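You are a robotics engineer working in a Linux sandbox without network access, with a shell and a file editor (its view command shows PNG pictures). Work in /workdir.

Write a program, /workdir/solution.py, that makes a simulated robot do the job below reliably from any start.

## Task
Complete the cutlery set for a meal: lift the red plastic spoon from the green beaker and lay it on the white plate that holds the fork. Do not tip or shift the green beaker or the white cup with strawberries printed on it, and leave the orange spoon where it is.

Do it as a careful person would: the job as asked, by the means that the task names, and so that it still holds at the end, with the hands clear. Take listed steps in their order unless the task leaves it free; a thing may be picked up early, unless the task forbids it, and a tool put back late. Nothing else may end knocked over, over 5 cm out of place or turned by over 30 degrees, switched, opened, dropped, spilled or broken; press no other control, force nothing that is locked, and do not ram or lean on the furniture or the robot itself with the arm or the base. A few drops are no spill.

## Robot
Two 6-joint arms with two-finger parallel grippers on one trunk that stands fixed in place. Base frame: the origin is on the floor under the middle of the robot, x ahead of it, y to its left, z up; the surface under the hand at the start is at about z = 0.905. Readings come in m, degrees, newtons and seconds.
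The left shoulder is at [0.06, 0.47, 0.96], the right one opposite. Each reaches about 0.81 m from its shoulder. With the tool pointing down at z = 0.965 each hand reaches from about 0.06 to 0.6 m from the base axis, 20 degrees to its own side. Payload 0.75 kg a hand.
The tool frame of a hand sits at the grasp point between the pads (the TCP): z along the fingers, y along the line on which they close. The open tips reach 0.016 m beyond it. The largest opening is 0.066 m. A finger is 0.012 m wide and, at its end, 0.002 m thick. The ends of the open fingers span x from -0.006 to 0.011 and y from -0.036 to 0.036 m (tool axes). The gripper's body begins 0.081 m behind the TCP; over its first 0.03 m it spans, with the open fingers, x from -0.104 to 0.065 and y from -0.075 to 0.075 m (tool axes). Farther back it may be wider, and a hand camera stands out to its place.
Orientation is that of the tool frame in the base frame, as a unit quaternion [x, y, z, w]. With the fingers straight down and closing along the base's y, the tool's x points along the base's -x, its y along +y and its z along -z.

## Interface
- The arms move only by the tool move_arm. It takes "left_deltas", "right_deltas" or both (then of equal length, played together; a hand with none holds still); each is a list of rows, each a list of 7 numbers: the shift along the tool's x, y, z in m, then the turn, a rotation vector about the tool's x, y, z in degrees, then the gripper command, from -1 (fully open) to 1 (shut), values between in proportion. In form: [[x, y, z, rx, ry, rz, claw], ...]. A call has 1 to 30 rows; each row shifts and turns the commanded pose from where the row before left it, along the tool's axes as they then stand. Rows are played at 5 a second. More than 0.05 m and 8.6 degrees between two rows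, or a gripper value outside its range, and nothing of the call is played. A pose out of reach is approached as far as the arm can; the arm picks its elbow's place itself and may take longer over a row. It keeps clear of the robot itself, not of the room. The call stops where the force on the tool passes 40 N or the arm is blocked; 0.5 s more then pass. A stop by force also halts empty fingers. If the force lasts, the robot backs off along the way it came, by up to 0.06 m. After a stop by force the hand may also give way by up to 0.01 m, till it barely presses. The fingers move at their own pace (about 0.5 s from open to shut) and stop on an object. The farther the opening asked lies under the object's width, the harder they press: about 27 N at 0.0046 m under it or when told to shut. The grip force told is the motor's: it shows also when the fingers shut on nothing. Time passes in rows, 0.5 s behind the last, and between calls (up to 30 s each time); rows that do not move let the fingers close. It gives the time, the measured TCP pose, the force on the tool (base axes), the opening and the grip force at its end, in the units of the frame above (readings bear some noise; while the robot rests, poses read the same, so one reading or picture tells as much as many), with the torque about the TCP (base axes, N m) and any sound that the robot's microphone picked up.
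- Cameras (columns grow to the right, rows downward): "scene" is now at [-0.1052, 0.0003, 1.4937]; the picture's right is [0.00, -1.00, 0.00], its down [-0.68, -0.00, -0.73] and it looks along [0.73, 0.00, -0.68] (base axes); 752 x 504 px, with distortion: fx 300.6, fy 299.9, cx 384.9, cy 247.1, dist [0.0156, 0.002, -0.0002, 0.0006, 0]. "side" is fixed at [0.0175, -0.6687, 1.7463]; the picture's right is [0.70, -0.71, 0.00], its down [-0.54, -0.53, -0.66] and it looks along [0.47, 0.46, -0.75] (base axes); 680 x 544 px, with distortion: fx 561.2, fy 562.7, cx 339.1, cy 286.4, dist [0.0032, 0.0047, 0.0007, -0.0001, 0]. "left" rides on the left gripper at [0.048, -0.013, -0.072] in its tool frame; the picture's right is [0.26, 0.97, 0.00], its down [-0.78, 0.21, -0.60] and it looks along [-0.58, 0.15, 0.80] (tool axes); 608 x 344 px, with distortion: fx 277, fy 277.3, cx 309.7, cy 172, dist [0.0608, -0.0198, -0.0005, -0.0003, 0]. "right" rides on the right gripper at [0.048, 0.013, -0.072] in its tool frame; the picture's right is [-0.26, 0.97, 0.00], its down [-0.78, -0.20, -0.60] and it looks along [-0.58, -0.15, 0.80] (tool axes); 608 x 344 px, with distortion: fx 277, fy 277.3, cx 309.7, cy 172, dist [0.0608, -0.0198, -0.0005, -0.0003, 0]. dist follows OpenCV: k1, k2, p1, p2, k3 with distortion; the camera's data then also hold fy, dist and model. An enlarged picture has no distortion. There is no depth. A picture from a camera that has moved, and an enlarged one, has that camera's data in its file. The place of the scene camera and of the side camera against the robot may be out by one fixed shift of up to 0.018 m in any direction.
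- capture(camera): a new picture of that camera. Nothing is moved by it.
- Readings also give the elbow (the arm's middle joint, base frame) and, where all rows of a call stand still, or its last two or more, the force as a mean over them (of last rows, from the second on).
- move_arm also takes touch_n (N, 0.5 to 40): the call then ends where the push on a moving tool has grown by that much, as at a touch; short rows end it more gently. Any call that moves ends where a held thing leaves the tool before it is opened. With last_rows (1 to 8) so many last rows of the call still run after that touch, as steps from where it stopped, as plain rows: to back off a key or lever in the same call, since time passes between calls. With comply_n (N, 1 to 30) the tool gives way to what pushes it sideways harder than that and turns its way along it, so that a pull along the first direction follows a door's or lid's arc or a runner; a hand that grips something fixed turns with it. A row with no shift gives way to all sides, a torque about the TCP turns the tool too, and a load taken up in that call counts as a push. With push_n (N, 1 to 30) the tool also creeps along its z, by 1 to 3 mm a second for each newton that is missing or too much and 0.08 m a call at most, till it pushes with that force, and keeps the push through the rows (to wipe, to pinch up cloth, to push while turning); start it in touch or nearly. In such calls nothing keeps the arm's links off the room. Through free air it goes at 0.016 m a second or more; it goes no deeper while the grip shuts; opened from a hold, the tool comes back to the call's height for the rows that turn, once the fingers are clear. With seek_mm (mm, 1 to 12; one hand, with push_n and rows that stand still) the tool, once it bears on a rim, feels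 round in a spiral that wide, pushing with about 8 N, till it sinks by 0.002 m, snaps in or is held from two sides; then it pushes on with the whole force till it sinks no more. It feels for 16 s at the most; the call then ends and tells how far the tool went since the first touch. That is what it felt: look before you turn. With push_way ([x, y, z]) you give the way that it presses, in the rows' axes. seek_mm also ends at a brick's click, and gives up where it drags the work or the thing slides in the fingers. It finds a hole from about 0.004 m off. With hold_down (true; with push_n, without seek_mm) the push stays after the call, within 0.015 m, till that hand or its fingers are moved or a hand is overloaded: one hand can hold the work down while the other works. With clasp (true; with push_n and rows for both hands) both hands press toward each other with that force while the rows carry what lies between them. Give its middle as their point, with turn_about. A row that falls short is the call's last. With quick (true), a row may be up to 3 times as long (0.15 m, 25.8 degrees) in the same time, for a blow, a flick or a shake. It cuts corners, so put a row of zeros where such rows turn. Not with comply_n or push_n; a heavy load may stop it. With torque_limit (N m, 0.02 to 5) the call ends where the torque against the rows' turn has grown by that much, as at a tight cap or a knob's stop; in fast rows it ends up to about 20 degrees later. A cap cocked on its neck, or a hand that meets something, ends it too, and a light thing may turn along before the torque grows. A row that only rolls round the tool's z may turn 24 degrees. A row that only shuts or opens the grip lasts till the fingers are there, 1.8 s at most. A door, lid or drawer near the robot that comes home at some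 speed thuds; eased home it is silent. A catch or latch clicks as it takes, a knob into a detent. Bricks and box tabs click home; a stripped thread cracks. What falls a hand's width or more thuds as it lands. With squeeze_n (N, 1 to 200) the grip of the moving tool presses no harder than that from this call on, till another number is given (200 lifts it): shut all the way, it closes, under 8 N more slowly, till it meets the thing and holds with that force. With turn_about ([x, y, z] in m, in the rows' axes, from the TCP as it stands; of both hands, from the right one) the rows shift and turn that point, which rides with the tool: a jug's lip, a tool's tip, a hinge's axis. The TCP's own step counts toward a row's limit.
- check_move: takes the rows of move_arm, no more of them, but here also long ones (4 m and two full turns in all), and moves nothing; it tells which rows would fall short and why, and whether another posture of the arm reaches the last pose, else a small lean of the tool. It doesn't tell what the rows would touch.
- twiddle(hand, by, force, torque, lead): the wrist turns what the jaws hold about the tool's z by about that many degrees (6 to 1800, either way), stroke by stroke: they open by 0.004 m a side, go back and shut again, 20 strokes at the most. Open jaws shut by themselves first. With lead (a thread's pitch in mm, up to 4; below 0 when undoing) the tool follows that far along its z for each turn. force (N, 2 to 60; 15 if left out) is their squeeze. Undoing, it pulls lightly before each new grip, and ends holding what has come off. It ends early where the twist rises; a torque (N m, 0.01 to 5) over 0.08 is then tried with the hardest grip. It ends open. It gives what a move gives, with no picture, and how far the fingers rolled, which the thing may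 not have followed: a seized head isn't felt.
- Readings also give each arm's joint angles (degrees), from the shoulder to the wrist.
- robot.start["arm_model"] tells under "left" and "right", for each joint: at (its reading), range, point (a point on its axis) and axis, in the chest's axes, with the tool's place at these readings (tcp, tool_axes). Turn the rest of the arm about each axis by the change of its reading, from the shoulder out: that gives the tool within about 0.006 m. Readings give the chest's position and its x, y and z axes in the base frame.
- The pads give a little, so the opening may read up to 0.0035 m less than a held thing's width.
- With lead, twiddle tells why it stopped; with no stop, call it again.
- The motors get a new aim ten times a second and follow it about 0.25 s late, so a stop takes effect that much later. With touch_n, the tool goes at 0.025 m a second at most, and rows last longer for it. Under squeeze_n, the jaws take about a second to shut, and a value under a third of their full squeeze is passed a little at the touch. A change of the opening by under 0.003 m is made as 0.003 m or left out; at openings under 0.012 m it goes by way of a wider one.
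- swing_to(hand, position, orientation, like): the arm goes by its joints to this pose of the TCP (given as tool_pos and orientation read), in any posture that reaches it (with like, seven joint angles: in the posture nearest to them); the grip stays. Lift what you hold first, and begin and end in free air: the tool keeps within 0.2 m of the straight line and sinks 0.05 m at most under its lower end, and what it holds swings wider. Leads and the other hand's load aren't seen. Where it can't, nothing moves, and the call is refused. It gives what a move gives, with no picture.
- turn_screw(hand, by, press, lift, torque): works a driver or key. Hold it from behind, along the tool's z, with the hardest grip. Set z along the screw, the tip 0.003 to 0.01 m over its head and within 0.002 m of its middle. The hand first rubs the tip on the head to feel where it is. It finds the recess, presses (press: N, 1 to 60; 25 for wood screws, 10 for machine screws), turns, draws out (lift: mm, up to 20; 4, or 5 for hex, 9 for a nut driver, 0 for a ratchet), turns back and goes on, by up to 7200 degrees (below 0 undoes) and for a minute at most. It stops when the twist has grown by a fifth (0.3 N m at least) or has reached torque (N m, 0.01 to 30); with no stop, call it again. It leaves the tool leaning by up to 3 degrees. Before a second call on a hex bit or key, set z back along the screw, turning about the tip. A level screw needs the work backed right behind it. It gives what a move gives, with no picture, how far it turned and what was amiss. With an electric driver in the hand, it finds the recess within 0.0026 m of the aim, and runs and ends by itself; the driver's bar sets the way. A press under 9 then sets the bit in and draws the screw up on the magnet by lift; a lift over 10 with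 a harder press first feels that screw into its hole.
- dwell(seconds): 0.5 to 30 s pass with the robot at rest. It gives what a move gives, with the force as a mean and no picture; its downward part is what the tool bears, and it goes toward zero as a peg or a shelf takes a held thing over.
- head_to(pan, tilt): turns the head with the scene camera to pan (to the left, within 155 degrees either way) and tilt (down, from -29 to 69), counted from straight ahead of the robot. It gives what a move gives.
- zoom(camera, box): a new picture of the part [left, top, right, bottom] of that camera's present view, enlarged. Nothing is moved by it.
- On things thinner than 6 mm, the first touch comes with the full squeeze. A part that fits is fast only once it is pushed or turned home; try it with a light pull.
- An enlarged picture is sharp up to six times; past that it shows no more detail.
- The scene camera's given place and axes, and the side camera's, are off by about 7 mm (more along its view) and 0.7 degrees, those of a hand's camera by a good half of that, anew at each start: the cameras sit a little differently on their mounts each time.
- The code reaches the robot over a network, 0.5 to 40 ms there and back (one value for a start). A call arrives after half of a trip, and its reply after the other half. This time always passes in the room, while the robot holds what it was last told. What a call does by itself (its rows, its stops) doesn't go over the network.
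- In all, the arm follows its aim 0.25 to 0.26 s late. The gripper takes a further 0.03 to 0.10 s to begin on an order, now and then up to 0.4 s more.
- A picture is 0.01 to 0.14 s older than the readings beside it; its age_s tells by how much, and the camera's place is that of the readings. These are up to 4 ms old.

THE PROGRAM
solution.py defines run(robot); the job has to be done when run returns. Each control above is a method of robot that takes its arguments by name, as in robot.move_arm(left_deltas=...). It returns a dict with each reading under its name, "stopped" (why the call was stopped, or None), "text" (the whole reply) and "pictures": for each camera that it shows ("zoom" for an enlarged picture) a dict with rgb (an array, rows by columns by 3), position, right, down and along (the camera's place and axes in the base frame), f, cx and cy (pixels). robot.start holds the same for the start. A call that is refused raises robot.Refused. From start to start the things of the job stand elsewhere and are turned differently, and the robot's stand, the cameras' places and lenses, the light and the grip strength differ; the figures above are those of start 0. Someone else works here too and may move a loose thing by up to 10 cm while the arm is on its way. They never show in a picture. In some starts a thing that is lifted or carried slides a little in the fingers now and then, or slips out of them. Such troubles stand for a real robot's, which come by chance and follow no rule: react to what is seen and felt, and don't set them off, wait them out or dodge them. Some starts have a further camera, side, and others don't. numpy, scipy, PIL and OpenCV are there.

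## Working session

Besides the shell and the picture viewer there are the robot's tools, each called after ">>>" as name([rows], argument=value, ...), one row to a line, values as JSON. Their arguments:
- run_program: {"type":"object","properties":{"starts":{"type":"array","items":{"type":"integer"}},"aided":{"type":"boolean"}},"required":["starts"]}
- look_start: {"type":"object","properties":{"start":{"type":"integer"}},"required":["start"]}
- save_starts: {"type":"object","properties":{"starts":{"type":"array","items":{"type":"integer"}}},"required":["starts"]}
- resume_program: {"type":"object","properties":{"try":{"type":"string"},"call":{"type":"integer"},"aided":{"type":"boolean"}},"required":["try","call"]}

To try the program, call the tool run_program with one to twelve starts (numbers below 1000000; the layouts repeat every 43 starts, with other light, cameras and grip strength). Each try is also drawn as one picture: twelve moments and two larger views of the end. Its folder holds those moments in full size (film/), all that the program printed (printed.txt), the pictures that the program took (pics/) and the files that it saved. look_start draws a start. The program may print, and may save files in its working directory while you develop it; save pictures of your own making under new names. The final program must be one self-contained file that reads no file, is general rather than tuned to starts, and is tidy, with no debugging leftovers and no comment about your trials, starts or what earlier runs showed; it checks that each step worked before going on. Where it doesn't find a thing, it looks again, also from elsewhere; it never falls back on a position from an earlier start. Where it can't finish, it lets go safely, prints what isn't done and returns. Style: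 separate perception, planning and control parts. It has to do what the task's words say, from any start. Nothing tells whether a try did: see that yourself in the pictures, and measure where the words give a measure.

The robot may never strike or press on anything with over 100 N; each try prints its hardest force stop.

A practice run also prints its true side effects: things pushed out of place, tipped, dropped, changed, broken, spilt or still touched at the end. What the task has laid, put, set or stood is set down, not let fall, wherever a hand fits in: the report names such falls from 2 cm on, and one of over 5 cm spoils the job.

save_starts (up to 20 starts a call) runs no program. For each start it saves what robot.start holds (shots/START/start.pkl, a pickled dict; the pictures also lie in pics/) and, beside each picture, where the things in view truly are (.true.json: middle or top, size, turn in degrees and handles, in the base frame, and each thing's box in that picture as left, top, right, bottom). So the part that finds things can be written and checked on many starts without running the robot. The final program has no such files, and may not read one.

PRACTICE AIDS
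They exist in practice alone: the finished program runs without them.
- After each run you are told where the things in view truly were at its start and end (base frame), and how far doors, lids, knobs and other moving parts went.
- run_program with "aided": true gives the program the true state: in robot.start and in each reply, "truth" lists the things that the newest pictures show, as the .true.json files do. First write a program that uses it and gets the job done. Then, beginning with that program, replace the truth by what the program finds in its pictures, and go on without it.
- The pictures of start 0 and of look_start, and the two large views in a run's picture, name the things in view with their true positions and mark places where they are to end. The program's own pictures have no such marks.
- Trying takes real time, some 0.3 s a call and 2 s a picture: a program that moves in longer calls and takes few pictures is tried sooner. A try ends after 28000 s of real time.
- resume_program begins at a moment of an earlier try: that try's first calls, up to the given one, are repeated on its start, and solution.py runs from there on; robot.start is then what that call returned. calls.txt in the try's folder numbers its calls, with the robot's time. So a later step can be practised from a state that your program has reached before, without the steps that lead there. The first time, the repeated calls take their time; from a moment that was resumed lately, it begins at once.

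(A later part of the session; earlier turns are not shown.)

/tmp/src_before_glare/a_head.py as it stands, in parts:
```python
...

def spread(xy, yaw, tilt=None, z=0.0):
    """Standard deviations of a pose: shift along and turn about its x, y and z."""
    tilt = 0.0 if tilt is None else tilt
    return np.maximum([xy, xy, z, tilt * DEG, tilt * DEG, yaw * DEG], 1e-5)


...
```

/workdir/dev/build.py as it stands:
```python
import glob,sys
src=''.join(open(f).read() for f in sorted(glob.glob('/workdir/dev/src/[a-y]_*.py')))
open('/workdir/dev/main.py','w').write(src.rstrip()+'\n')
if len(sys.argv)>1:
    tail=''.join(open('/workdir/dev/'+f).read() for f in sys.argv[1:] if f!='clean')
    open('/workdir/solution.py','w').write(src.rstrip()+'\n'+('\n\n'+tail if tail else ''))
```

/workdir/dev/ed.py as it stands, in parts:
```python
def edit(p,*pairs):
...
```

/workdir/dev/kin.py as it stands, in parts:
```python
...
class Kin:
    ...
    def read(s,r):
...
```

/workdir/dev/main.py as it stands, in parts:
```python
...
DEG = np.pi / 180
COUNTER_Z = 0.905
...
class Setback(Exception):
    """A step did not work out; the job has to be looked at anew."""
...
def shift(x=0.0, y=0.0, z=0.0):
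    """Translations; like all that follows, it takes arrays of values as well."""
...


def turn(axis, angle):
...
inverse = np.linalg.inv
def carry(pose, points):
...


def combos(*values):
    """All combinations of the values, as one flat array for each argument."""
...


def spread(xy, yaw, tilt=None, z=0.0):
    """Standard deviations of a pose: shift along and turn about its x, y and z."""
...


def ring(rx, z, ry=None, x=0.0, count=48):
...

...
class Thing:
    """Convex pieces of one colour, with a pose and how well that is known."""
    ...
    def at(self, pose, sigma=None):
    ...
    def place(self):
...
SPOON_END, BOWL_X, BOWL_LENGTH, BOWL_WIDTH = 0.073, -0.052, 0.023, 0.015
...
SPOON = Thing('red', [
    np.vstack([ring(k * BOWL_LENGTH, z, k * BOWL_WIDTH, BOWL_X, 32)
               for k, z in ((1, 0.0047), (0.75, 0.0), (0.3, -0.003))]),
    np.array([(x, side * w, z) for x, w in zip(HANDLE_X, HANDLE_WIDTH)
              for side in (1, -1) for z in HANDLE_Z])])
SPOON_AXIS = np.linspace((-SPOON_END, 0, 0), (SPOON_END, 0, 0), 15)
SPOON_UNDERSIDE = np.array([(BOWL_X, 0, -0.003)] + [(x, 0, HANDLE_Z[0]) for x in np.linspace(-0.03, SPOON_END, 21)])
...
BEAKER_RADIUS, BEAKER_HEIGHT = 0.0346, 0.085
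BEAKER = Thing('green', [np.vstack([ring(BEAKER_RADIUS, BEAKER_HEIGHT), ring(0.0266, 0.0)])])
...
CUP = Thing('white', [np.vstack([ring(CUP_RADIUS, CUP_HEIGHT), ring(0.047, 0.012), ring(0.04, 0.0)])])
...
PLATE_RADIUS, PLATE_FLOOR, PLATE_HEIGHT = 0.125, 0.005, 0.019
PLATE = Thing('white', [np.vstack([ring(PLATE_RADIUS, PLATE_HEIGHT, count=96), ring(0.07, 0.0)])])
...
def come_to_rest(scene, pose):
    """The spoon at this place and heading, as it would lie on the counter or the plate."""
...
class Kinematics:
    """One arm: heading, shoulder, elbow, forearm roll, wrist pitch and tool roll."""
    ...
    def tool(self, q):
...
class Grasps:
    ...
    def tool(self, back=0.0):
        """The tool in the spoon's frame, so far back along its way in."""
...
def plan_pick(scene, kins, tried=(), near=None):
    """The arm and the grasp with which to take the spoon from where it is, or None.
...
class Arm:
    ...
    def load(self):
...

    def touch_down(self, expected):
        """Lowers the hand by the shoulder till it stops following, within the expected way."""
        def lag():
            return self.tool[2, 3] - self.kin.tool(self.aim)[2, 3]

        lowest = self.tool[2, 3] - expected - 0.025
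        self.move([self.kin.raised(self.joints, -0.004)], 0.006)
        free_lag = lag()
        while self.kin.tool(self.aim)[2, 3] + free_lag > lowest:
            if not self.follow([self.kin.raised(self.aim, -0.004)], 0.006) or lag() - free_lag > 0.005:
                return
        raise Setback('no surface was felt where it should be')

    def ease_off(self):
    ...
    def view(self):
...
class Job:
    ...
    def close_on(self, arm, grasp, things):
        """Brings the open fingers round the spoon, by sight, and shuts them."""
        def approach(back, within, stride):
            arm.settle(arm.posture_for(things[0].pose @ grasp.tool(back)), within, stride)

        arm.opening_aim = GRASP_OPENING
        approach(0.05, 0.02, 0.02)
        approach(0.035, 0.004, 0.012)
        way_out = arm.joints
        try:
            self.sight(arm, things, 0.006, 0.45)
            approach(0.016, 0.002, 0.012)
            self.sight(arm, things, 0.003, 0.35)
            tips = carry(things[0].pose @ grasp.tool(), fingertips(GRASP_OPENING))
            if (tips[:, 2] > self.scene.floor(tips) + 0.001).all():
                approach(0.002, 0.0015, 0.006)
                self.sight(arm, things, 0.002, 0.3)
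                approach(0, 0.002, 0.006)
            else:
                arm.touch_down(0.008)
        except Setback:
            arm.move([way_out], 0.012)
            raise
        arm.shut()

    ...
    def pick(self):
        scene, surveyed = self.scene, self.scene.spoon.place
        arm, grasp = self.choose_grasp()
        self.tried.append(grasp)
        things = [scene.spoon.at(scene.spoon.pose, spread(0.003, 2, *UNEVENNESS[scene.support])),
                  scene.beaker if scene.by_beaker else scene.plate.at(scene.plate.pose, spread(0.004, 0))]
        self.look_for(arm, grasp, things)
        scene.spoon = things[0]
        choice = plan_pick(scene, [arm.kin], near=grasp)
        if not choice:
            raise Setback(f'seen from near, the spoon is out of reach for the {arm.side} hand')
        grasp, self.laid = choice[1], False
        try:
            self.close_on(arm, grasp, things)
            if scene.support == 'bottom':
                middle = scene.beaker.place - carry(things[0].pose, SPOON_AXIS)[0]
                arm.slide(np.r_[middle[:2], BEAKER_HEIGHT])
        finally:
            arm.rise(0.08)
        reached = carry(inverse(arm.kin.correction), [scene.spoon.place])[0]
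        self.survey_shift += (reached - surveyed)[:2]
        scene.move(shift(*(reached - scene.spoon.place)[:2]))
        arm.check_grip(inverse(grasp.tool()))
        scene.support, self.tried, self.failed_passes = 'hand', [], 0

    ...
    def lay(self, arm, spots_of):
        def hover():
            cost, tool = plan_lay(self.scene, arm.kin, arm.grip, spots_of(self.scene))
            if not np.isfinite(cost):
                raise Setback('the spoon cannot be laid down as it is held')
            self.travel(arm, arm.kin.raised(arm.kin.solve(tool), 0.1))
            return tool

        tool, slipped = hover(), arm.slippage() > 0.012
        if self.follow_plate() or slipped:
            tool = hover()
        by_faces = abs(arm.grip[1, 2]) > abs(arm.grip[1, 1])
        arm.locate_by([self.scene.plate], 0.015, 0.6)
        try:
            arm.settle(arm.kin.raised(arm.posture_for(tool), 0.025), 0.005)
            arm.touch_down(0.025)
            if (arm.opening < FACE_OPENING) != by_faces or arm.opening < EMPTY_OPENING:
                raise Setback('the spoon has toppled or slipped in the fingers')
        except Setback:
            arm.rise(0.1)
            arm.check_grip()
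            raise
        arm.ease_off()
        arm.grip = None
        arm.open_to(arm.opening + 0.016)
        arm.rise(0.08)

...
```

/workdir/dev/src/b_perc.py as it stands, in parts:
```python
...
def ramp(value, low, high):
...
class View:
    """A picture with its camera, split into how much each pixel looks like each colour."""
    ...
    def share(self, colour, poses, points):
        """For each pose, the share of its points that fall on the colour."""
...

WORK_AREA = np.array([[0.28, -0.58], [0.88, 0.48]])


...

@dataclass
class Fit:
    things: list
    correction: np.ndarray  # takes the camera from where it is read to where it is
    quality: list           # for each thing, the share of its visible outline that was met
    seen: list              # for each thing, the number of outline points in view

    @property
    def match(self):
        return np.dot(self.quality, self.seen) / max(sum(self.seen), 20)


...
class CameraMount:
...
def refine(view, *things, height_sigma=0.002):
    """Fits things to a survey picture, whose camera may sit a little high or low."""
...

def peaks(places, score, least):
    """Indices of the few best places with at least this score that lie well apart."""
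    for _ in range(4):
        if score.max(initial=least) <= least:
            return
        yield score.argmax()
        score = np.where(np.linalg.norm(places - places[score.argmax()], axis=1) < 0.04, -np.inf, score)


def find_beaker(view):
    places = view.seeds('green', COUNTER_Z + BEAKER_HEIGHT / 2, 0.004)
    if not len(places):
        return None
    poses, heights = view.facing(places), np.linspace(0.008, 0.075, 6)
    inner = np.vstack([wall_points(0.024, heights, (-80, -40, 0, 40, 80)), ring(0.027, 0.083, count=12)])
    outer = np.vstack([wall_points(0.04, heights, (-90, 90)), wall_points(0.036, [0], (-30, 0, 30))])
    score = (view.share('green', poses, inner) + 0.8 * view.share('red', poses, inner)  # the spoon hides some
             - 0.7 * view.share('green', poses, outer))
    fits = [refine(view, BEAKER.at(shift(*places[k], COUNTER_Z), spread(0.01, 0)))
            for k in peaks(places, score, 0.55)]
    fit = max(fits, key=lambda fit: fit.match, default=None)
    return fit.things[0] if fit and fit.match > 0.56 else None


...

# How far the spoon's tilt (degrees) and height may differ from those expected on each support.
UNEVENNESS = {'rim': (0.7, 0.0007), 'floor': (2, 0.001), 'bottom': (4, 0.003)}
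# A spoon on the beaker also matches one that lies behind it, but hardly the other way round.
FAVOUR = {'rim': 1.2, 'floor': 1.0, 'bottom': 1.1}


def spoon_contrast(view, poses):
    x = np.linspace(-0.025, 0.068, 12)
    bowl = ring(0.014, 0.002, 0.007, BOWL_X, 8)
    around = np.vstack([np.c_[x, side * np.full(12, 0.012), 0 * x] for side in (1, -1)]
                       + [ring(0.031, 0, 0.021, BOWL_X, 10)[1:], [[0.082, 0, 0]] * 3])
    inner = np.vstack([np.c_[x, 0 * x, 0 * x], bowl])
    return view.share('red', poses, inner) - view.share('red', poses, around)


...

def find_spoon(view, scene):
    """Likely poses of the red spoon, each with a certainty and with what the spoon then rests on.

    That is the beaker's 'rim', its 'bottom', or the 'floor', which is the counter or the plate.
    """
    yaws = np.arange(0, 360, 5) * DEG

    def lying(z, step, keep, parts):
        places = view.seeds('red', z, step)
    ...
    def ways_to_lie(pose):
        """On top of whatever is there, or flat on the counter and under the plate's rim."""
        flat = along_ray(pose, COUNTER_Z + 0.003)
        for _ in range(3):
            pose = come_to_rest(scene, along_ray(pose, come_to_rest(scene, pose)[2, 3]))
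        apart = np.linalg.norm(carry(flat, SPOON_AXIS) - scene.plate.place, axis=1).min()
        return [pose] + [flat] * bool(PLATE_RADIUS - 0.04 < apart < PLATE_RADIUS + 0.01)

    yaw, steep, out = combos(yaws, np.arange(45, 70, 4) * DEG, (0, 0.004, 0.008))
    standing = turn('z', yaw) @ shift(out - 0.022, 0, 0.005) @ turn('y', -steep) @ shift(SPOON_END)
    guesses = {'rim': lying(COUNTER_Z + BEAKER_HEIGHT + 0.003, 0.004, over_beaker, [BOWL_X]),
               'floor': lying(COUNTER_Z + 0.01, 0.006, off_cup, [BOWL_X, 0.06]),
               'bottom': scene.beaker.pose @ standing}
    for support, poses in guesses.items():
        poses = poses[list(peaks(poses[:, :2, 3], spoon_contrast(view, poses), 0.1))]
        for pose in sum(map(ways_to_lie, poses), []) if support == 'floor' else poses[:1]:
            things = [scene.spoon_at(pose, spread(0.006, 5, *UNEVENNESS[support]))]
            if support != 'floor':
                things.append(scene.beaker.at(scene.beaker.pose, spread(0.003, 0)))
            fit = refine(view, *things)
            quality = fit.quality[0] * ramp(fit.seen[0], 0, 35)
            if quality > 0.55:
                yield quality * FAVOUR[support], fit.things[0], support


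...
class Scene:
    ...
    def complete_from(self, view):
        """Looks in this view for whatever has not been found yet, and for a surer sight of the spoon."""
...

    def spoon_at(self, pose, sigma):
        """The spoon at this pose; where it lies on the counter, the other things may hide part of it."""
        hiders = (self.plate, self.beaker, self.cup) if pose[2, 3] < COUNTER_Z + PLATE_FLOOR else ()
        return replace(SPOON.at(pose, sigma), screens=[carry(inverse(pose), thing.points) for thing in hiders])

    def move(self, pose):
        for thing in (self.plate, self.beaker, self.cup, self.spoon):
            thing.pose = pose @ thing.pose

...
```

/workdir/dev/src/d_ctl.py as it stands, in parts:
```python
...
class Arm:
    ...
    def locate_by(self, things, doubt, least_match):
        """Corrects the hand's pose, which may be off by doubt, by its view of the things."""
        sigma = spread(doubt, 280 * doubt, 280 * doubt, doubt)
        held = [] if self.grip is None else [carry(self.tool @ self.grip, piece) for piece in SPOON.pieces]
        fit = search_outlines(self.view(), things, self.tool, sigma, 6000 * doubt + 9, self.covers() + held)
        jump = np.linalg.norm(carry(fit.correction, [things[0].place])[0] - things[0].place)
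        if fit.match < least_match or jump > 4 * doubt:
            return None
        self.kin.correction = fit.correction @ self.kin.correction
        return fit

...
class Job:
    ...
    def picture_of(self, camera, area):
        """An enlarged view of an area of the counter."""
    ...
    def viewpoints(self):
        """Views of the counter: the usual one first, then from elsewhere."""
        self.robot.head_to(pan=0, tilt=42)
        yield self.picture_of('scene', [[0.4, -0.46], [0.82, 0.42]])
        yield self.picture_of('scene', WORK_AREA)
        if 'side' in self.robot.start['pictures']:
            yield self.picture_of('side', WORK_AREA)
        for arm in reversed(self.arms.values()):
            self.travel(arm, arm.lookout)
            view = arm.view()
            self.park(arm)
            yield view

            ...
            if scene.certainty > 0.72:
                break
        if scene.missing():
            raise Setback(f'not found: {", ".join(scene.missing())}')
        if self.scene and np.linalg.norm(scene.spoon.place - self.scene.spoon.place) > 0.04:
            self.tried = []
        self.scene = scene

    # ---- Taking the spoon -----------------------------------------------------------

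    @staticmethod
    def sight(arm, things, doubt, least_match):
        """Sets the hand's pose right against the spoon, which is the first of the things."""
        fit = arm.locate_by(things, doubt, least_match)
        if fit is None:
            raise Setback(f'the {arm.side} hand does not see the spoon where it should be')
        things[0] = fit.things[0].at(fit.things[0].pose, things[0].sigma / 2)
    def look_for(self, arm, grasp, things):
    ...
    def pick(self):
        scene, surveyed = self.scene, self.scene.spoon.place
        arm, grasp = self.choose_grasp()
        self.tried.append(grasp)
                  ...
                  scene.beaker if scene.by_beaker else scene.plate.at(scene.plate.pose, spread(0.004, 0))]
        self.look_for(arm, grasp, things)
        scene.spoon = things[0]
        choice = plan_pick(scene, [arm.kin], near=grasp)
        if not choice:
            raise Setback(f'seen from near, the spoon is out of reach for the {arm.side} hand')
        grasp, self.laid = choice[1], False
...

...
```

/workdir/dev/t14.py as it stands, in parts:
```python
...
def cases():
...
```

View /tmp/t.png

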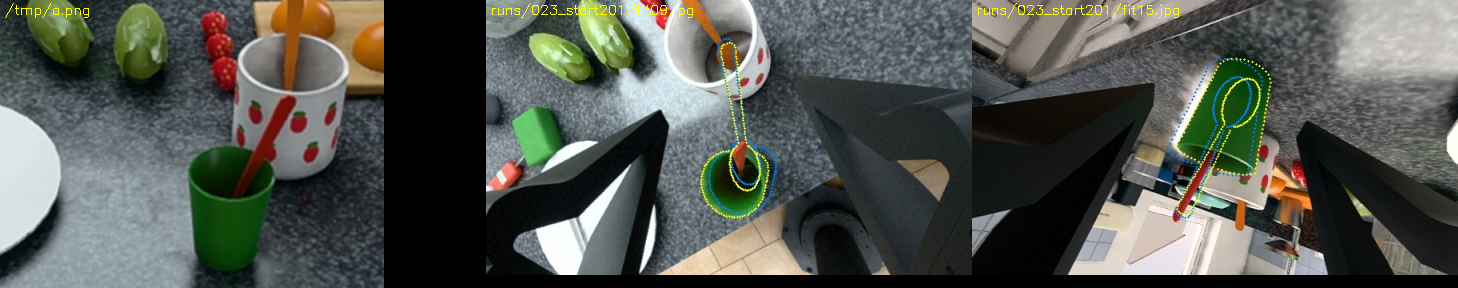

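```bash
cd /workdir && python3 - <<'E'
import sys; sys.path.insert(0,'dev'); from ed import edit
edit('a_head.py',
("""SPOON_AXIS = np.linspace""","""HANDLE_END = Thing('red', [np.maximum(SPOON.pieces[1], (0.012, -1, -1))])  # what stands out of the beaker
BOWL_INSIDE = ring(0.014, 0.002, 0.007, BOWL_X, 8)
SPOON_AXIS = np.linspace"""))
edit('b_perc.py',
("""# A spoon on the beaker also matches one that lies behind it, but hardly the other way round.
FAVOUR = {'rim': 1.2, 'floor': 1.0, 'bottom': 1.1}
""",""),
("""    bowl = ring(0.014, 0.002, 0.007, BOWL_X, 8)
""",""),
("inner = np.vstack([np.c_[x, 0 * x, 0 * x], bowl])","inner = np.vstack([np.c_[x, 0 * x, 0 * x], BOWL_INSIDE])"),
("""    yaw, steep, out = combos(yaws, np.arange(45, 70, 4) * DEG, (0, 0.004, 0.008))
    standing = turn('z', yaw) @ shift(out - 0.022, 0, 0.005) @ turn('y', -steep) @ shift(SPOON_END)
""","""    yaw, foot = combos(yaws, np.arange(-0.022, 0.009, 0.003))
    steep = np.arctan2(BEAKER_HEIGHT - 0.007, BEAKER_RADIUS - 0.008 - foot)
    standing = turn('z', yaw) @ shift(foot, 0, 0.007) @ turn('y', -steep) @ shift(SPOON_END)
"""),
("""            things = [scene.spoon_at(pose, spread(0.006, 5, *UNEVENNESS[support]))]
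""","""            things = [scene.spoon_at(pose, support, 0.006, 5)]
"""),
("""            quality = fit.quality[0] * ramp(fit.seen[0], 0, 35)
            if quality > 0.55:
                yield quality * FAVOUR[support], fit.things[0], support
""","""            spoon, quality = fit.things[0], fit.quality[0] * ramp(fit.seen[0], 0, 35)
            if DEBUG is not None and support == 'rim': DEBUG.append((quality, view.share('red', spoon.pose, BOWL_INSIDE)))
            if quality > 0.55 and support != 'rim':
                yield quality, spoon, support
            elif quality > 0.55 and view.share('red', spoon.pose, BOWL_INSIDE) > 0.5:
                # The other readings could fit as well, but none of them puts the bowl over the beaker.
                yield 1.0, spoon, support
                return
"""),
("def find_spoon(view, scene):","DEBUG = None\ndef find_spoon(view, scene):"),
(("    def spoon_at(self, pose, sigma):","""
    def move(self, pose):"""),
'''    def spoon_at(self, pose, support, place_doubt, heading_doubt):
        """The spoon at this pose, as far as the other things leave it to be seen."""
        shape = HANDLE_END if support == 'bottom' else SPOON
        hiders = (self.plate, self.beaker, self.cup) if pose[2, 3] < COUNTER_Z + PLATE_FLOOR else ()
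        return replace(shape.at(pose, spread(place_doubt, heading_doubt, *UNEVENNESS[support])),
                       screens=[carry(inverse(pose), thing.points) for thing in hiders])
'''))
edit('d_ctl.py',
("""        things = [scene.spoon.at(scene.spoon.pose, spread(0.003, 2, *UNEVENNESS[scene.support])),
""","""        things = [scene.spoon.at(scene.spoon.pose, scene.spoon.sigma_of),
""".replace("scene.spoon.at(scene.spoon.pose, scene.spoon.sigma_of)","scene.spoon_at(scene.spoon.pose, scene.support, 0.003, 2)")),
("""    def touch_down(self, expected):
        \"\"\"Lowers the hand by the shoulder till it stops following, within the expected way.\"\"\"
""","""    def touch_down(self, farthest):
        \"\"\"Lowers the hand by the shoulder; tells whether it met a surface within that way.\"\"\"
"""),
("lowest = self.tool[2, 3] - expected - 0.025","lowest = self.tool[2, 3] - farthest"),
("""lag() - free_lag > 0.005:
                return
        raise Setback('no surface was felt where it should be')
""","""lag() - free_lag > 0.005:
                return True
        return False
"""),
("""                arm.touch_down(0.008)
""","""                arm.touch_down(0.02)  # it meets nothing where the spoon overhangs the counter
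"""),
("""            arm.touch_down(0.025)
""","""            if not arm.touch_down(0.05):
                raise Setback('no surface was felt where it should be')
"""))
E
python3 dev/build.py dbg.py drop.py; python3 dev/t13.py | tail -2; cat > dev/t18.py <<'E'
import sys,glob; sys.path.insert(0,'dev')
from t14 import *
import main
def two(j):
    name,lay,P,first=C[j]; main.DEBUG=[]
    v=View(P); sc=Scene(); sc.complete_from(v)
    if not sc.spoon: return name,None,first,main.DEBUG
    return name,[(s,(t.place*1000).round().astype(int).tolist(),round(float(q),2)) for q,t,s in sorted(find_spoon(v,sc),key=lambda d:-d[0])],first,main.DEBUG
C=[c for c in cases() if not (c[0].startswith('shot') and 'scene' in c[0]) and not c[0].startswith('009')]
with Pool(2) as p: R=p.map(two,range(len(C)),4)
pickle.dump(R,open('/tmp/sp.pkl','wb'))
print('first, not rim',[(n,c) for n,c,f,d in R if f and (not c or c[0][0]!='rim')])
print('first, least bowl',sorted((round(float(d[0][1]),2),n) for n,c,f,d in R if f and d)[:6])
print('later rim tries',sorted(((round(float(d[0][1]),2),round(float(d[0][0]),2),n) for n,c,f,d in R if not f and d and d[0][0]>0.4 and d[0][0]<0.8),reverse=True)[:6])
seen=set()
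for n,c,f,d in R:
    if c and any(x[0]=='bottom' for x in c) and (n.split(':')[0],n[-4:]) not in seen: seen.add((n.split(':')[0],n[-4:])); print(n,c[:2])
E
OMP_NUM_THREADS=1 python3 dev/t18.py
```

```text
490
Counter({'scene': 449, 'side': 29, 'wide': 12})
first, not rim [('020_start271:65scene', None), ('020_start271:85scene', [('floor', [609, 126, 914], 1.0)]), ('shot1003:side', None), ('shot1017:side', None)]
first, least bowl [(0.98, 'shot18:side'), (0.99, 'shot1019:side'), (0.99, 'shot3:side'), (1.0, '007_start14:wide'), (1.0, '007_start19:wide'), (1.0, '007_start1:wide')]
later rim tries [(1.0, 0.43, '013_start62:72scene'), (0.9, 0.42, '014_start61:68scene'), (0.86, 0.42, '014_start81:69scene'), (0.76, 0.48, '013_start51:42scene'), (0.76, 0.44, '011_start147:40scene'), (0.74, 0.46, '018_start259:75scene')]
023_start201:37scene [('bottom', [522, -101, 978], 0.89)]
023_start201:39side [('bottom', [495, -102, 983], 0.62)]
```

```bash
cd /workdir && python3 - <<'E'
import sys; sys.path.insert(0,'dev'); from ed import edit
edit('b_perc.py',
(("""    guesses = {'rim': lying(""","""

@dataclass
class Scene:"""),
'''    resting = likeliest(lying(COUNTER_Z + BEAKER_HEIGHT + 0.003, 0.004, over_beaker, [BOWL_X]), 1)
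    fallen = likeliest(lying(COUNTER_Z + 0.01, 0.006, off_cup, [BOWL_X, 0.06]), 4)
    # A spoon on the rim would fit the other readings as well, but only it shows its bowl there.
    on_rim = [(1.2 * quality, spoon, 'rim') for quality, spoon, _ in fitted(resting, 'rim')
              if view.share('red', spoon.pose, BOWL_INSIDE) > 0.7]
    rolled = [pose @ turn('x', roll * DEG) for pose in likeliest(scene.beaker.pose @ standing, 1)
              for roll in range(-60, 91, 30)]
    return (on_rim or list(fitted(rolled, 'bottom'))) + list(fitted(sum(map(ways_to_lie, fallen), []), 'floor'))
'''),
("""    yaw, foot = combos(yaws,""","""    def likeliest(poses, count):
        return [poses[k] for k in peaks(poses[:, :2, 3], spoon_contrast(view, poses), 0.1, count)]

    def fitted(poses, support):
        beaker = [scene.beaker.at(scene.beaker.pose, spread(0.003, 0))] * (support != 'floor')
        for pose in poses:
            fit = refine(view, scene.spoon_at(pose, support, 0.006, 5), *beaker)
            quality = fit.quality[0] * ramp(fit.seen[0], 0, 35)
            if quality > 0.55 and np.linalg.norm(fit.things[0].place - pose[:3, 3]) < 0.018:
                yield quality, fit.things[0], support

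    yaw, foot = combos(yaws,"""),
("DEBUG = None\n",""),
("""def peaks(places, score, least):
    \"\"\"Indices of the few best places with at least this score that lie well apart.\"\"\"
    for _ in range(4):
""","""def peaks(places, score, least, count):
    \"\"\"Indices of the best places that score over the least and lie well apart.\"\"\"
    for _ in range(count):
"""),
("peaks(places, score, 0.55)]","peaks(places, score, 0.55, 3)]"),
("""# How far the spoon's tilt (degrees) and height may differ from those expected on each support.
UNEVENNESS = {'rim': (0.7, 0.0007), 'floor': (2, 0.001), 'bottom': (4, 0.003)}""",
"""# How far the spoon's height, roll and pitch (degrees) may differ from those expected on each support.
UNEVENNESS = {'rim': (0.0007, 0.7, 0.7), 'floor': (0.001, 2, 2), 'bottom': (0.002, 20, 3)}"""))
edit('a_head.py',
("""def spread(xy, yaw, tilt=None, z=0.0):""","""def spread(xy, yaw, z=0.0, roll=0.0, pitch=0.0):"""),
("""    tilt = 0.0 if tilt is None else tilt
    return np.maximum([xy, xy, z, tilt * DEG, tilt * DEG, yaw * DEG], 1e-5)""","""    return np.maximum([xy, xy, z, roll * DEG, pitch * DEG, yaw * DEG], 1e-5)"""))
edit('d_ctl.py',
("sigma = spread(doubt, 280 * doubt, 280 * doubt, doubt)","sigma = np.repeat([doubt, 280 * DEG * doubt], 3)"))
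E
grep -n "spread(" dev/src/*.py | cut -c1-150; python3 dev/build.py dbg.py drop.py; sed -i 's/^print(.first, least bowl.*$/print("first, least",sorted((c[0][2],n) for n,c,f,d in R if f and c)[:4]); print("later rim",sorted(set(n.split(":")[0] for n,c,f,d in R if not f and c and any(x[0]=="rim" for x in c)))); print("later none",[n for n,c,f,d in R if not f and (not c or c[0][2]<0.72) and n<"022" and int(re.match("\\\\d+",n.split(":")[1]).group())>60])/; /later rim tries/d; s/^import main/import main,re/' dev/t18.py; OMP_NUM_THREADS=1 python3 dev/t18.py
```

```text
dev/src/a_head.py:69:def spread(xy, yaw, z=0.0, roll=0.0, pitch=0.0):
dev/src/a_head.py:89:        return replace(self, pose=pose, sigma=spread(0, 0) if sigma is None else sigma)
dev/src/b_perc.py:261:    return fit_outlines(view, things, shift(*view.origin), spread(0, 0, z=height_sigma), 8)
dev/src/b_perc.py:287:    fits = [refine(view, BEAKER.at(shift(*places[k], COUNTER_Z), spread(0.01, 0)))
dev/src/b_perc.py:330:    fit = refine(view, PLATE.at(poses[score.argmax()], spread(0.01, 0)), height_sigma=0.012)
dev/src/b_perc.py:412:        beaker = [scene.beaker.at(scene.beaker.pose, spread(0.003, 0))] * (support != 'floor')
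dev/src/b_perc.py:472:        return replace(shape.at(pose, spread(place_doubt, heading_doubt, *UNEVENNESS[support])),
dev/src/d_ctl.py:334:                  scene.beaker if scene.by_beaker else scene.plate.at(scene.plate.pose, spread(0.004, 0))]
first, not rim [('020_start271:65scene', None), ('020_start271:85scene', [('floor', [609, 126, 914], 1.0)]), ('shot1003:side', None), ('shot1017:side', None)]
first, least [(0.84, '007_start19:wide'), (0.86, '010_start19:4scene'), (0.87, '013_start62:4scene'), (0.92, '007_start38:wide')]
later rim ['010_start20', '014_start53', '017_start53', '020_start282', '020_start283']
later none ['010_start22:74scene', '012_start204:77scene', '012_start229:65scene', '020_start282:70scene']
023_start201:35scene [('bottom', [521, -101, 980], 0.89), ('bottom', [522, -101, 979], 0.88)]
023_start201:39side [('bottom', [495, -101, 982], 0.97), ('bottom', [495, -101, 981], 0.95)]
```

```bash
cd /workdir && for s in 201 342; do grep -A3 DROP runs/023_start$s/notes.txt | head -3 | cut -c1-100; sed -n '22,36p' runs/023_start$s/calls.txt | cut -c1-40 | tr '\n' ';'; echo; done; python3 - <<'E'
import pickle
s,L=pickle.load(open('/workdir/runs/023_start201/log.pkl','rb'))
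for n,k,r in L[26:36]: print(n,list(r.get('pictures',{})))
E
cat > dev/resume.py <<'E'
_run=run
def run(robot):
    st=dict(robot.dwell(seconds=0.5)); st['pictures']={c:robot.capture(camera=c)['pictures'][c] for c in ('left','right','side')}
    robot.start.update(st); _run(robot)
E
python3 dev/build.py dbg.py resume.py
```

```text
[28 47s] DROP at [ 530.5   -1.8 1101.5]
[29 47s]   fit07 r40 q [2.] [52] d [-0.2  0.1 -0.7] [0.1 1.9 0.2]
[29 47s]   fit08 r40 q [2.] [53] d [-0.1  0.1 -0.3] [0.  0.7 0.1]
22 39.2 s move_arm;23 40.3 s move_arm;24 42.5 s move_arm;25 42.6 s capture;26 44.3 s move_arm;27 45.7 s move_arm;28 47.0 s move_arm;29 47.0 s capture;30 54.1 s move_arm;31 56.6 s move_arm;32 57.4 s swing_to;33 59.4 s move_arm;34 60.4 s head_to;35 60.5 s capture;36 60.5 s zoom;
[22 38s] DROP at [ 571.1 -157.8 1143.8]
[23 38s]   fit07 r40 q [0.] [26] d [ 0.  0. -0.] [ 0.  0. -0.]
[23 38s]   fit08 r40 q [0.] [26] d [ 0.  0. -0.] [ 0.  0. -0.]
22 37.7 s move_arm;23 37.7 s capture;24 44.6 s move_arm;25 47.4 s move_arm;26 48.2 s swing_to;27 50.5 s move_arm;28 51.5 s head_to;29 51.6 s capture;30 51.6 s zoom;31 59.3 s move_arm;32 59.4 s capture;33 61.2 s move_arm;34 62.3 s move_arm;35 62.4 s capture;36 63.7 s move_arm;
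move_arm []
move_arm []
capture ['left']
move_arm []
move_arm []
swing_to []
move_arm []
head_to []
capture ['scene']
zoom ['zoom']
```

>>> resume_program(try="023_start201", call=33)

```text
start 201: the program ran to its end; ended at 165 s after 71 calls; force stops 0; side effects: none; picture: runs/024_start201/film.png
truly, at the start (base frame, m): baby spoon middle [0.513, -0.046, 0.993], turned 129.0 degrees; dinner plate middle [0.56, 0.2, 0.914], turned 90.0 degrees; green beaker middle [0.484, -0.07, 0.948], turned 129.0 degrees; strawberry print pot middle [0.618, -0.135, 0.955], turned 84.0 degrees; used green bowl middle [0.29, -0.81, 0.936], turned 130.0 degrees; blender speed dial middle [0.22, -0.947, 0.99], turned to 0.0 degrees (shut 0.0, open 120.0); fork middle [0.524, 0.248, 0.919], turned 89.0 degrees; dishwasher power button middle [0.162, -0.69, 0.771], slid to -0.0 (shut 0.0, open 0.002); used side plate middle [0.04, -0.85, 0.914], turned 130.0 degrees; blender middle [0.22, -1.04, 0.98], turned -180.0 degrees; dishwasher program dial middle [0.102, -0.681, 0.777], turned to 0.0 degrees (shut 0.0, open 240.0); batter jug middle [0.757, -0.6, 0.965], turned -100.0 degrees; measuring jug middle [0.743, -0.82, 0.975], turned 150.0 degrees
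truly, at the end (base frame, m): baby spoon middle [0.561, 0.189, 0.912], turned 89.0 degrees; dinner plate middle [0.56, 0.2, 0.914], turned 90.0 degrees; green beaker middle [0.484, -0.07, 0.948], turned 129.0 degrees; strawberry print pot middle [0.618, -0.135, 0.955], turned 84.0 degrees; used green bowl middle [0.29, -0.81, 0.936], turned 130.0 degrees; fork middle [0.524, 0.248, 0.919], turned 89.0 degrees; dishwasher power button middle [0.162, -0.69, 0.771], slid to -0.0 (shut 0.0, open 0.002); dishwasher program dial middle [0.102, -0.681, 0.777], turned to 0.0 degrees (shut 0.0, open 240.0)
truly, parts that move: blender speed dial turns from 0 (shut) to 120 (open) degrees: 0 at the start, 0 to 0 on the way, 0 at the end; dishwasher power button slides from 0 (shut) to 2 (open) mm: -0 at the start, -0 to -0 on the way, -0 at the end; dishwasher program dial turns from 0 (shut) to 240 (open) degrees: 0 at the start, 0 to 0 on the way, 0 at the end; thermometer power button slides from 0 (shut) to 3 (open) mm: -0 at the start, -0 to -0 on the way, -0 at the end; dial turns from 0 (shut) to 355 (open) degrees: 0 at the start, 0 to 0 on the way, 0 at the end; inner bench cabinet drawer slides from 0 (shut) to 380 (open) mm: 0 at the start, 0 to 0 on the way, 0 at the end; top end bench drawer slides from 0 (shut) to 380 (open) mm: 0 at the start, 0 to 0 on the way, 0 at the end
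The red spoon lies on the plate.
```

>>> resume_program(try="023_start342", call=27)

```text
start 342: the program ran to its end; ended at 148 s after 71 calls; force stops 0; side effects: none; picture: runs/025_start342/film.png
truly, at the start (base frame, m): baby spoon middle [0.587, -0.124, 0.993], turned 43.0 degrees; dinner plate middle [0.61, 0.2, 0.914], turned 90.0 degrees; green beaker middle [0.562, -0.097, 0.948], turned 43.0 degrees; strawberry print pot middle [0.582, -0.266, 0.955], turned 105.0 degrees; used green bowl middle [0.34, -0.81, 0.936], turned 130.0 degrees; blender speed dial middle [0.27, -0.947, 0.99], turned to 0.0 degrees (shut 0.0, open 120.0); dishwasher power button middle [0.212, -0.69, 0.771], slid to -0.0 (shut 0.0, open 0.002); used side plate middle [0.09, -0.85, 0.914], turned 130.0 degrees; blender jug middle [0.245, -1.04, 1.158], turned -180.0 degrees; blender middle [0.27, -1.04, 0.98], turned -180.0 degrees; fork middle [0.574, 0.248, 0.919], turned 89.0 degrees; dishwasher program dial middle [0.152, -0.681, 0.777], turned to 0.0 degrees (shut 0.0, open 240.0)
truly, at the end (base frame, m): baby spoon middle [0.616, 0.185, 0.913], turned 92.0 degrees; dinner plate middle [0.61, 0.2, 0.914], turned 90.0 degrees; green beaker middle [0.562, -0.097, 0.948], turned 43.0 degrees; strawberry print pot middle [0.582, -0.266, 0.955], turned 105.0 degrees; used green bowl middle [0.34, -0.81, 0.936], turned 130.0 degrees; fork middle [0.574, 0.248, 0.919], turned 89.0 degrees; baby spoon middle [0.609, -0.259, 0.977], turned 105.0 degrees; dishwasher power button middle [0.212, -0.69, 0.771], slid to -0.0 (shut 0.0, open 0.002); dishwasher program dial middle [0.152, -0.681, 0.777], turned to 0.0 degrees (shut 0.0, open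 240.0)
truly, parts that move: blender speed dial turns from 0 (shut) to 120 (open) degrees: 0 at the start, 0 to 0 on the way, 0 at the end; dishwasher power button slides from 0 (shut) to 2 (open) mm: -0 at the start, -0 to -0 on the way, -0 at the end; dishwasher program dial turns from 0 (shut) to 240 (open) degrees: 0 at the start, 0 to 0 on the way, 0 at the end; inner bench cabinet drawer slides from 0 (shut) to 380 (open) mm: 0 at the start, 0 to 0 on the way, 0 at the end; thermometer power button slides from 0 (shut) to 3 (open) mm: -0 at the start, -0 to -0 on the way, -0 at the end; top end bench drawer slides from 0 (shut) to 380 (open) mm: 0 at the start, 0 to 0 on the way, 0 at the end; dial turns from 0 (shut) to 355 (open) degrees: 0 at the start, 0 to 0 on the way, 0 at the end; label maker print button slides from 0 (shut) to 3 (open) mm: -0 at the start, -0 to -0 on the way, -0 at the end
The red spoon lies on the plate.
```

```bash
cd /workdir && cat > dev/t19.py <<'E'
import sys,time; sys.path.insert(0,'dev')
from main import *; import truth
from multiprocessing import Pool
def scene_of(lay):
    T=truth.load(lay)[1]; P=lambda n:shift(*T[n]['centre'][:2],COUNTER_Z)
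    return Scene(PLATE.at(P('dinner plate')),0.048,BEAKER.at(P('green beaker')),CUP.at(P('strawberry print pot')@turn('z',(T['strawberry print pot']['yaw']-90)*DEG))),T
def one(k):
    rng=np.random.default_rng(k); lay=k%43; sc,T=scene_of(lay)
    if k==0: lay=15; sc,T=scene_of(15); c=np.array([0.623,-0.124]); yaw=-5*DEG
    while True:
        if k: c=(np.array(T['red']['centre'][:2])*0.7+sc.plate.place[:2]*0.3)+rng.normal(size=2)*0.05-(0.02,0); yaw=rng.uniform(0,6.28)
        pose=come_to_rest(sc,shift(*c)@turn('z',yaw)); ax=carry(pose,SPOON_AXIS)
        if k==0 or (np.linalg.norm(ax[:,:2]-sc.beaker.place[:2],axis=1).min()>0.035 and np.linalg.norm(ax[:,:2]-sc.cup.place[:2],axis=1).min()>0.055 and c[0]>sc.plate.place[0]-0.14): break
    sc.spoon,sc.support=SPOON.at(pose),'floor'; t=time.time()
    ch=plan_pick(sc,[Kinematics('left'),Kinematics('right')])
    d=[round(float(np.hypot(*(c-(0.06,s*0.47)))),2) for s in (1,-1)]
    return k,lay,(c*1000).round(),round(yaw/DEG),d,round(float(np.linalg.norm(ax[:,:2]-sc.beaker.place[:2],axis=1).min()),3),ch and ch[0].side,round(time.time()-t,1)
if __name__=='__main__':
    with Pool(2) as p: R=p.map(one,range(120))
    print('ok',sum(bool(r[6]) for r in R),'of',len(R),'time',np.median([r[7] for r in R]),max(r[7] for r in R))
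    for r in R:
        if not r[6] or r[0]==0: print(r[1:7])
E
OMP_NUM_THREADS=1 python3 dev/t19.py
```

```text
ok 100 of 120 time 0.2 1.1
(15, array([ 623., -124.]), -5, [0.82, 0.66], 0.1, None)
(1, array([630.,   8.]), 52, [0.73, 0.74], 0.057, None)
(13, array([ 672., -166.]), 292, [0.88, 0.68], 0.046, None)
(14, array([567., -51.]), 253, [0.73, 0.66], 0.047, None)
(17, array([546., -18.]), 201, [0.69, 0.66], 0.05, None)
(21, array([672.,  25.]), 255, [0.76, 0.79], 0.072, None)
(23, array([612.,  38.]), 46, [0.7, 0.75], 0.042, None)
(24, array([674.,  17.]), 207, [0.76, 0.78], 0.084, None)
(25, array([627., -61.]), 330, [0.78, 0.7], 0.081, None)
(38, array([700., -12.]), 336, [0.8, 0.79], 0.088, None)
(1, array([685., -28.]), 146, [0.8, 0.77], 0.067, None)
(18, array([701., -13.]), 236, [0.8, 0.79], 0.1, None)
(20, array([707.,  39.]), 71, [0.78, 0.82], 0.119, None)
(25, array([623.,  -6.]), 242, [0.74, 0.73], 0.066, None)
(31, array([602.,  18.]), 185, [0.71, 0.73], 0.081, None)
(1, array([690., -67.]), 68, [0.83, 0.75], 0.047, None)
(13, array([648.,  -3.]), 184, [0.75, 0.75], 0.053, None)
(20, array([715., -60.]), 44, [0.84, 0.77], 0.047, None)
(22, array([682.,  51.]), 42, [0.75, 0.81], 0.107, None)
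(27, array([640.,  74.]), 52, [0.7, 0.8], 0.055, None)
```

```bash
cd /workdir && OMP_NUM_THREADS=1 python3 dev/t14.py new full >/dev/null; python3 - <<'E'
import pickle,numpy as np
R=[r for r in pickle.load(open('/tmp/new.pkl','rb')) if r['name'].startswith('shot') and 'scene' in r['name'] and 'plate' in r]
for a in ('beaker','cup'):
    e=sorted((round(float(np.linalg.norm(r[a]-r['plate']))),r['name']) for r in R if a in r); print(a,len(e),e[-4:])
E
```

```text
beaker 43 [(8, 'shot9:scene'), (11, 'shot1009:scene'), (12, 'shot1006:scene'), (12, 'shot4:scene')]
cup 44 [(18, 'shot1006:scene'), (18, 'shot1016:scene'), (18, 'shot36:scene'), (18, 'shot8:scene')]
```

```bash
cd /workdir && python3 - <<'E'
import sys; sys.path.insert(0,'dev'); from ed import edit
edit('b_perc.py',
("""WORK_AREA = np.array([[0.28, -0.58], [0.88, 0.48]])
""","""WORK_AREA = np.array([[0.28, -0.58], [0.88, 0.48]])  # the part of the counter that the hands can reach
INNER_AREA = np.array([[0.4, -0.46], [0.82, 0.42]])
"""),
("""    @property
    def by_beaker(self):
""","""    def differs_from(self, earlier):
        \"\"\"Whether the beaker or the cup is seen to stand elsewhere against the plate than it did.\"\"\"
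        pairs = [(self.beaker, earlier.beaker), (self.cup, earlier.cup)] if self.plate else []
        return any(np.linalg.norm(now.place - self.plate.place - then.place + earlier.plate.place) > 0.03
                   for now, then in pairs if now)

    @property
    def by_beaker(self):
"""))
edit('d_ctl.py',
("self.picture_of('scene', [[0.4, -0.46], [0.82, 0.42]])","self.picture_of('scene', INNER_AREA)"),
("""    # ---- Taking the spoon ---""","""    def check_unmoved(self):
        now = Scene()
        now.complete_from(self.picture_of('scene', INNER_AREA))
        if now.differs_from(self.scene):
            self.tried = []
            raise Setback('something on the counter has been moved')

    # ---- Taking the spoon ---"""),
("""        self.look_for(arm, grasp, things)
        scene.spoon = things[0]
""","""        self.look_for(arm, grasp, things)
        self.check_unmoved()
        scene.spoon = things[0]
"""))
E
python3 dev/build.py clean; python3 -m pyflakes solution.py 2>&1 | head; awk 'length>110 {print FILENAME":"FNR": "length": "$0}' dev/src/*.py | cut -c1-175; python3 - <<'E'
import ast,re,collections
src=open('/workdir/solution.py').read(); t=ast.parse(src)
words=collections.Counter(re.findall(r'[A-Za-z_]\w*',src))
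names=set()
for n in ast.walk(t):
    if isinstance(n,(ast.FunctionDef,ast.ClassDef)): names.add(n.name)
    if isinstance(n,ast.Name) and isinstance(n.ctx,ast.Store): names.add(n.id)
    if isinstance(n,ast.Attribute) and isinstance(n.ctx,ast.Store): names.add(n.attr)
    if isinstance(n,ast.arg): names.add(n.arg)
print('once:',[n for n in names if words[n]<2])
E
```

```text
python3.13: No module named pyflakes
dev/src/a_head.py:112: 116: SPOON_UNDERSIDE = np.array([(BOWL_X, 0, -0.003)] + [(x, 0, HANDLE_Z[0]) for x in np.linspace(-0.03, SPOON_END, 21)])
dev/src/b_perc.py:430: 112:     return (on_rim or list(fitted(rolled, 'bottom'))) + list(fitted(sum(map(ways_to_lie, fallen), []), 'floor'))
dev/src/c_plan.py:39: 115:             shoulder = lean - offset - np.arccos((upper ** 2 + span ** 2 - self.FOREARM ** 2) / (2 * upper * span))
dev/src/c_plan.py:40: 112:             forearm = lean + np.arccos((self.FOREARM ** 2 + span ** 2 - upper ** 2) / (2 * self.FOREARM * span))
dev/src/c_plan.py:43: 111:                          np.arccos(np.clip(m[..., 2, 2], -1, 1)), np.arctan2(m[..., 2, 1], -m[..., 2, 0])], -1)
dev/src/c_plan.py:359: 117:     x, y, yaw = combos(np.arange(-0.03, 0.031, 0.015), np.arange(-0.06, 0.061, 0.015), np.arange(0, 360, step) * DEG)
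dev/src/c_plan.py:433: 117:         options += [(total[j], giving[j], taking[j], grasp) for j in np.argsort(total)[:12] if np.isfinite(total[j])]
dev/src/d_ctl.py:112: 111:         self.move([self.kin.nearest(shift(*(k * way)) @ self.tool, self.joints) for k in (0.3, 0.6, 1)], 0.015)
dev/src/d_ctl.py:229: 114:                            gap_to_hand(other.kin, other.joints, other.opening, bulk_of(arm.kin, q, arm.load))], 0)
once: ['__getitem__']
```

```bash
cd /workdir && python3 dev/build.py clean && wc -l solution.py && awk 'length>110{print FILENAME": "FNR": "length}' dev/src/*.py && grep -n -i -E "debug|trial|start [0-9]|earlier run|open\(|pickle|imwrite|truth" solution.py
```

```text
1598 solution.py
dev/src/a_head.py: 112: 116
dev/src/b_perc.py: 430: 112
dev/src/c_plan.py: 39: 115
dev/src/c_plan.py: 40: 112
dev/src/c_plan.py: 43: 111
dev/src/c_plan.py: 359: 117
dev/src/c_plan.py: 433: 117
dev/src/d_ctl.py: 112: 111
dev/src/d_ctl.py: 229: 114
```

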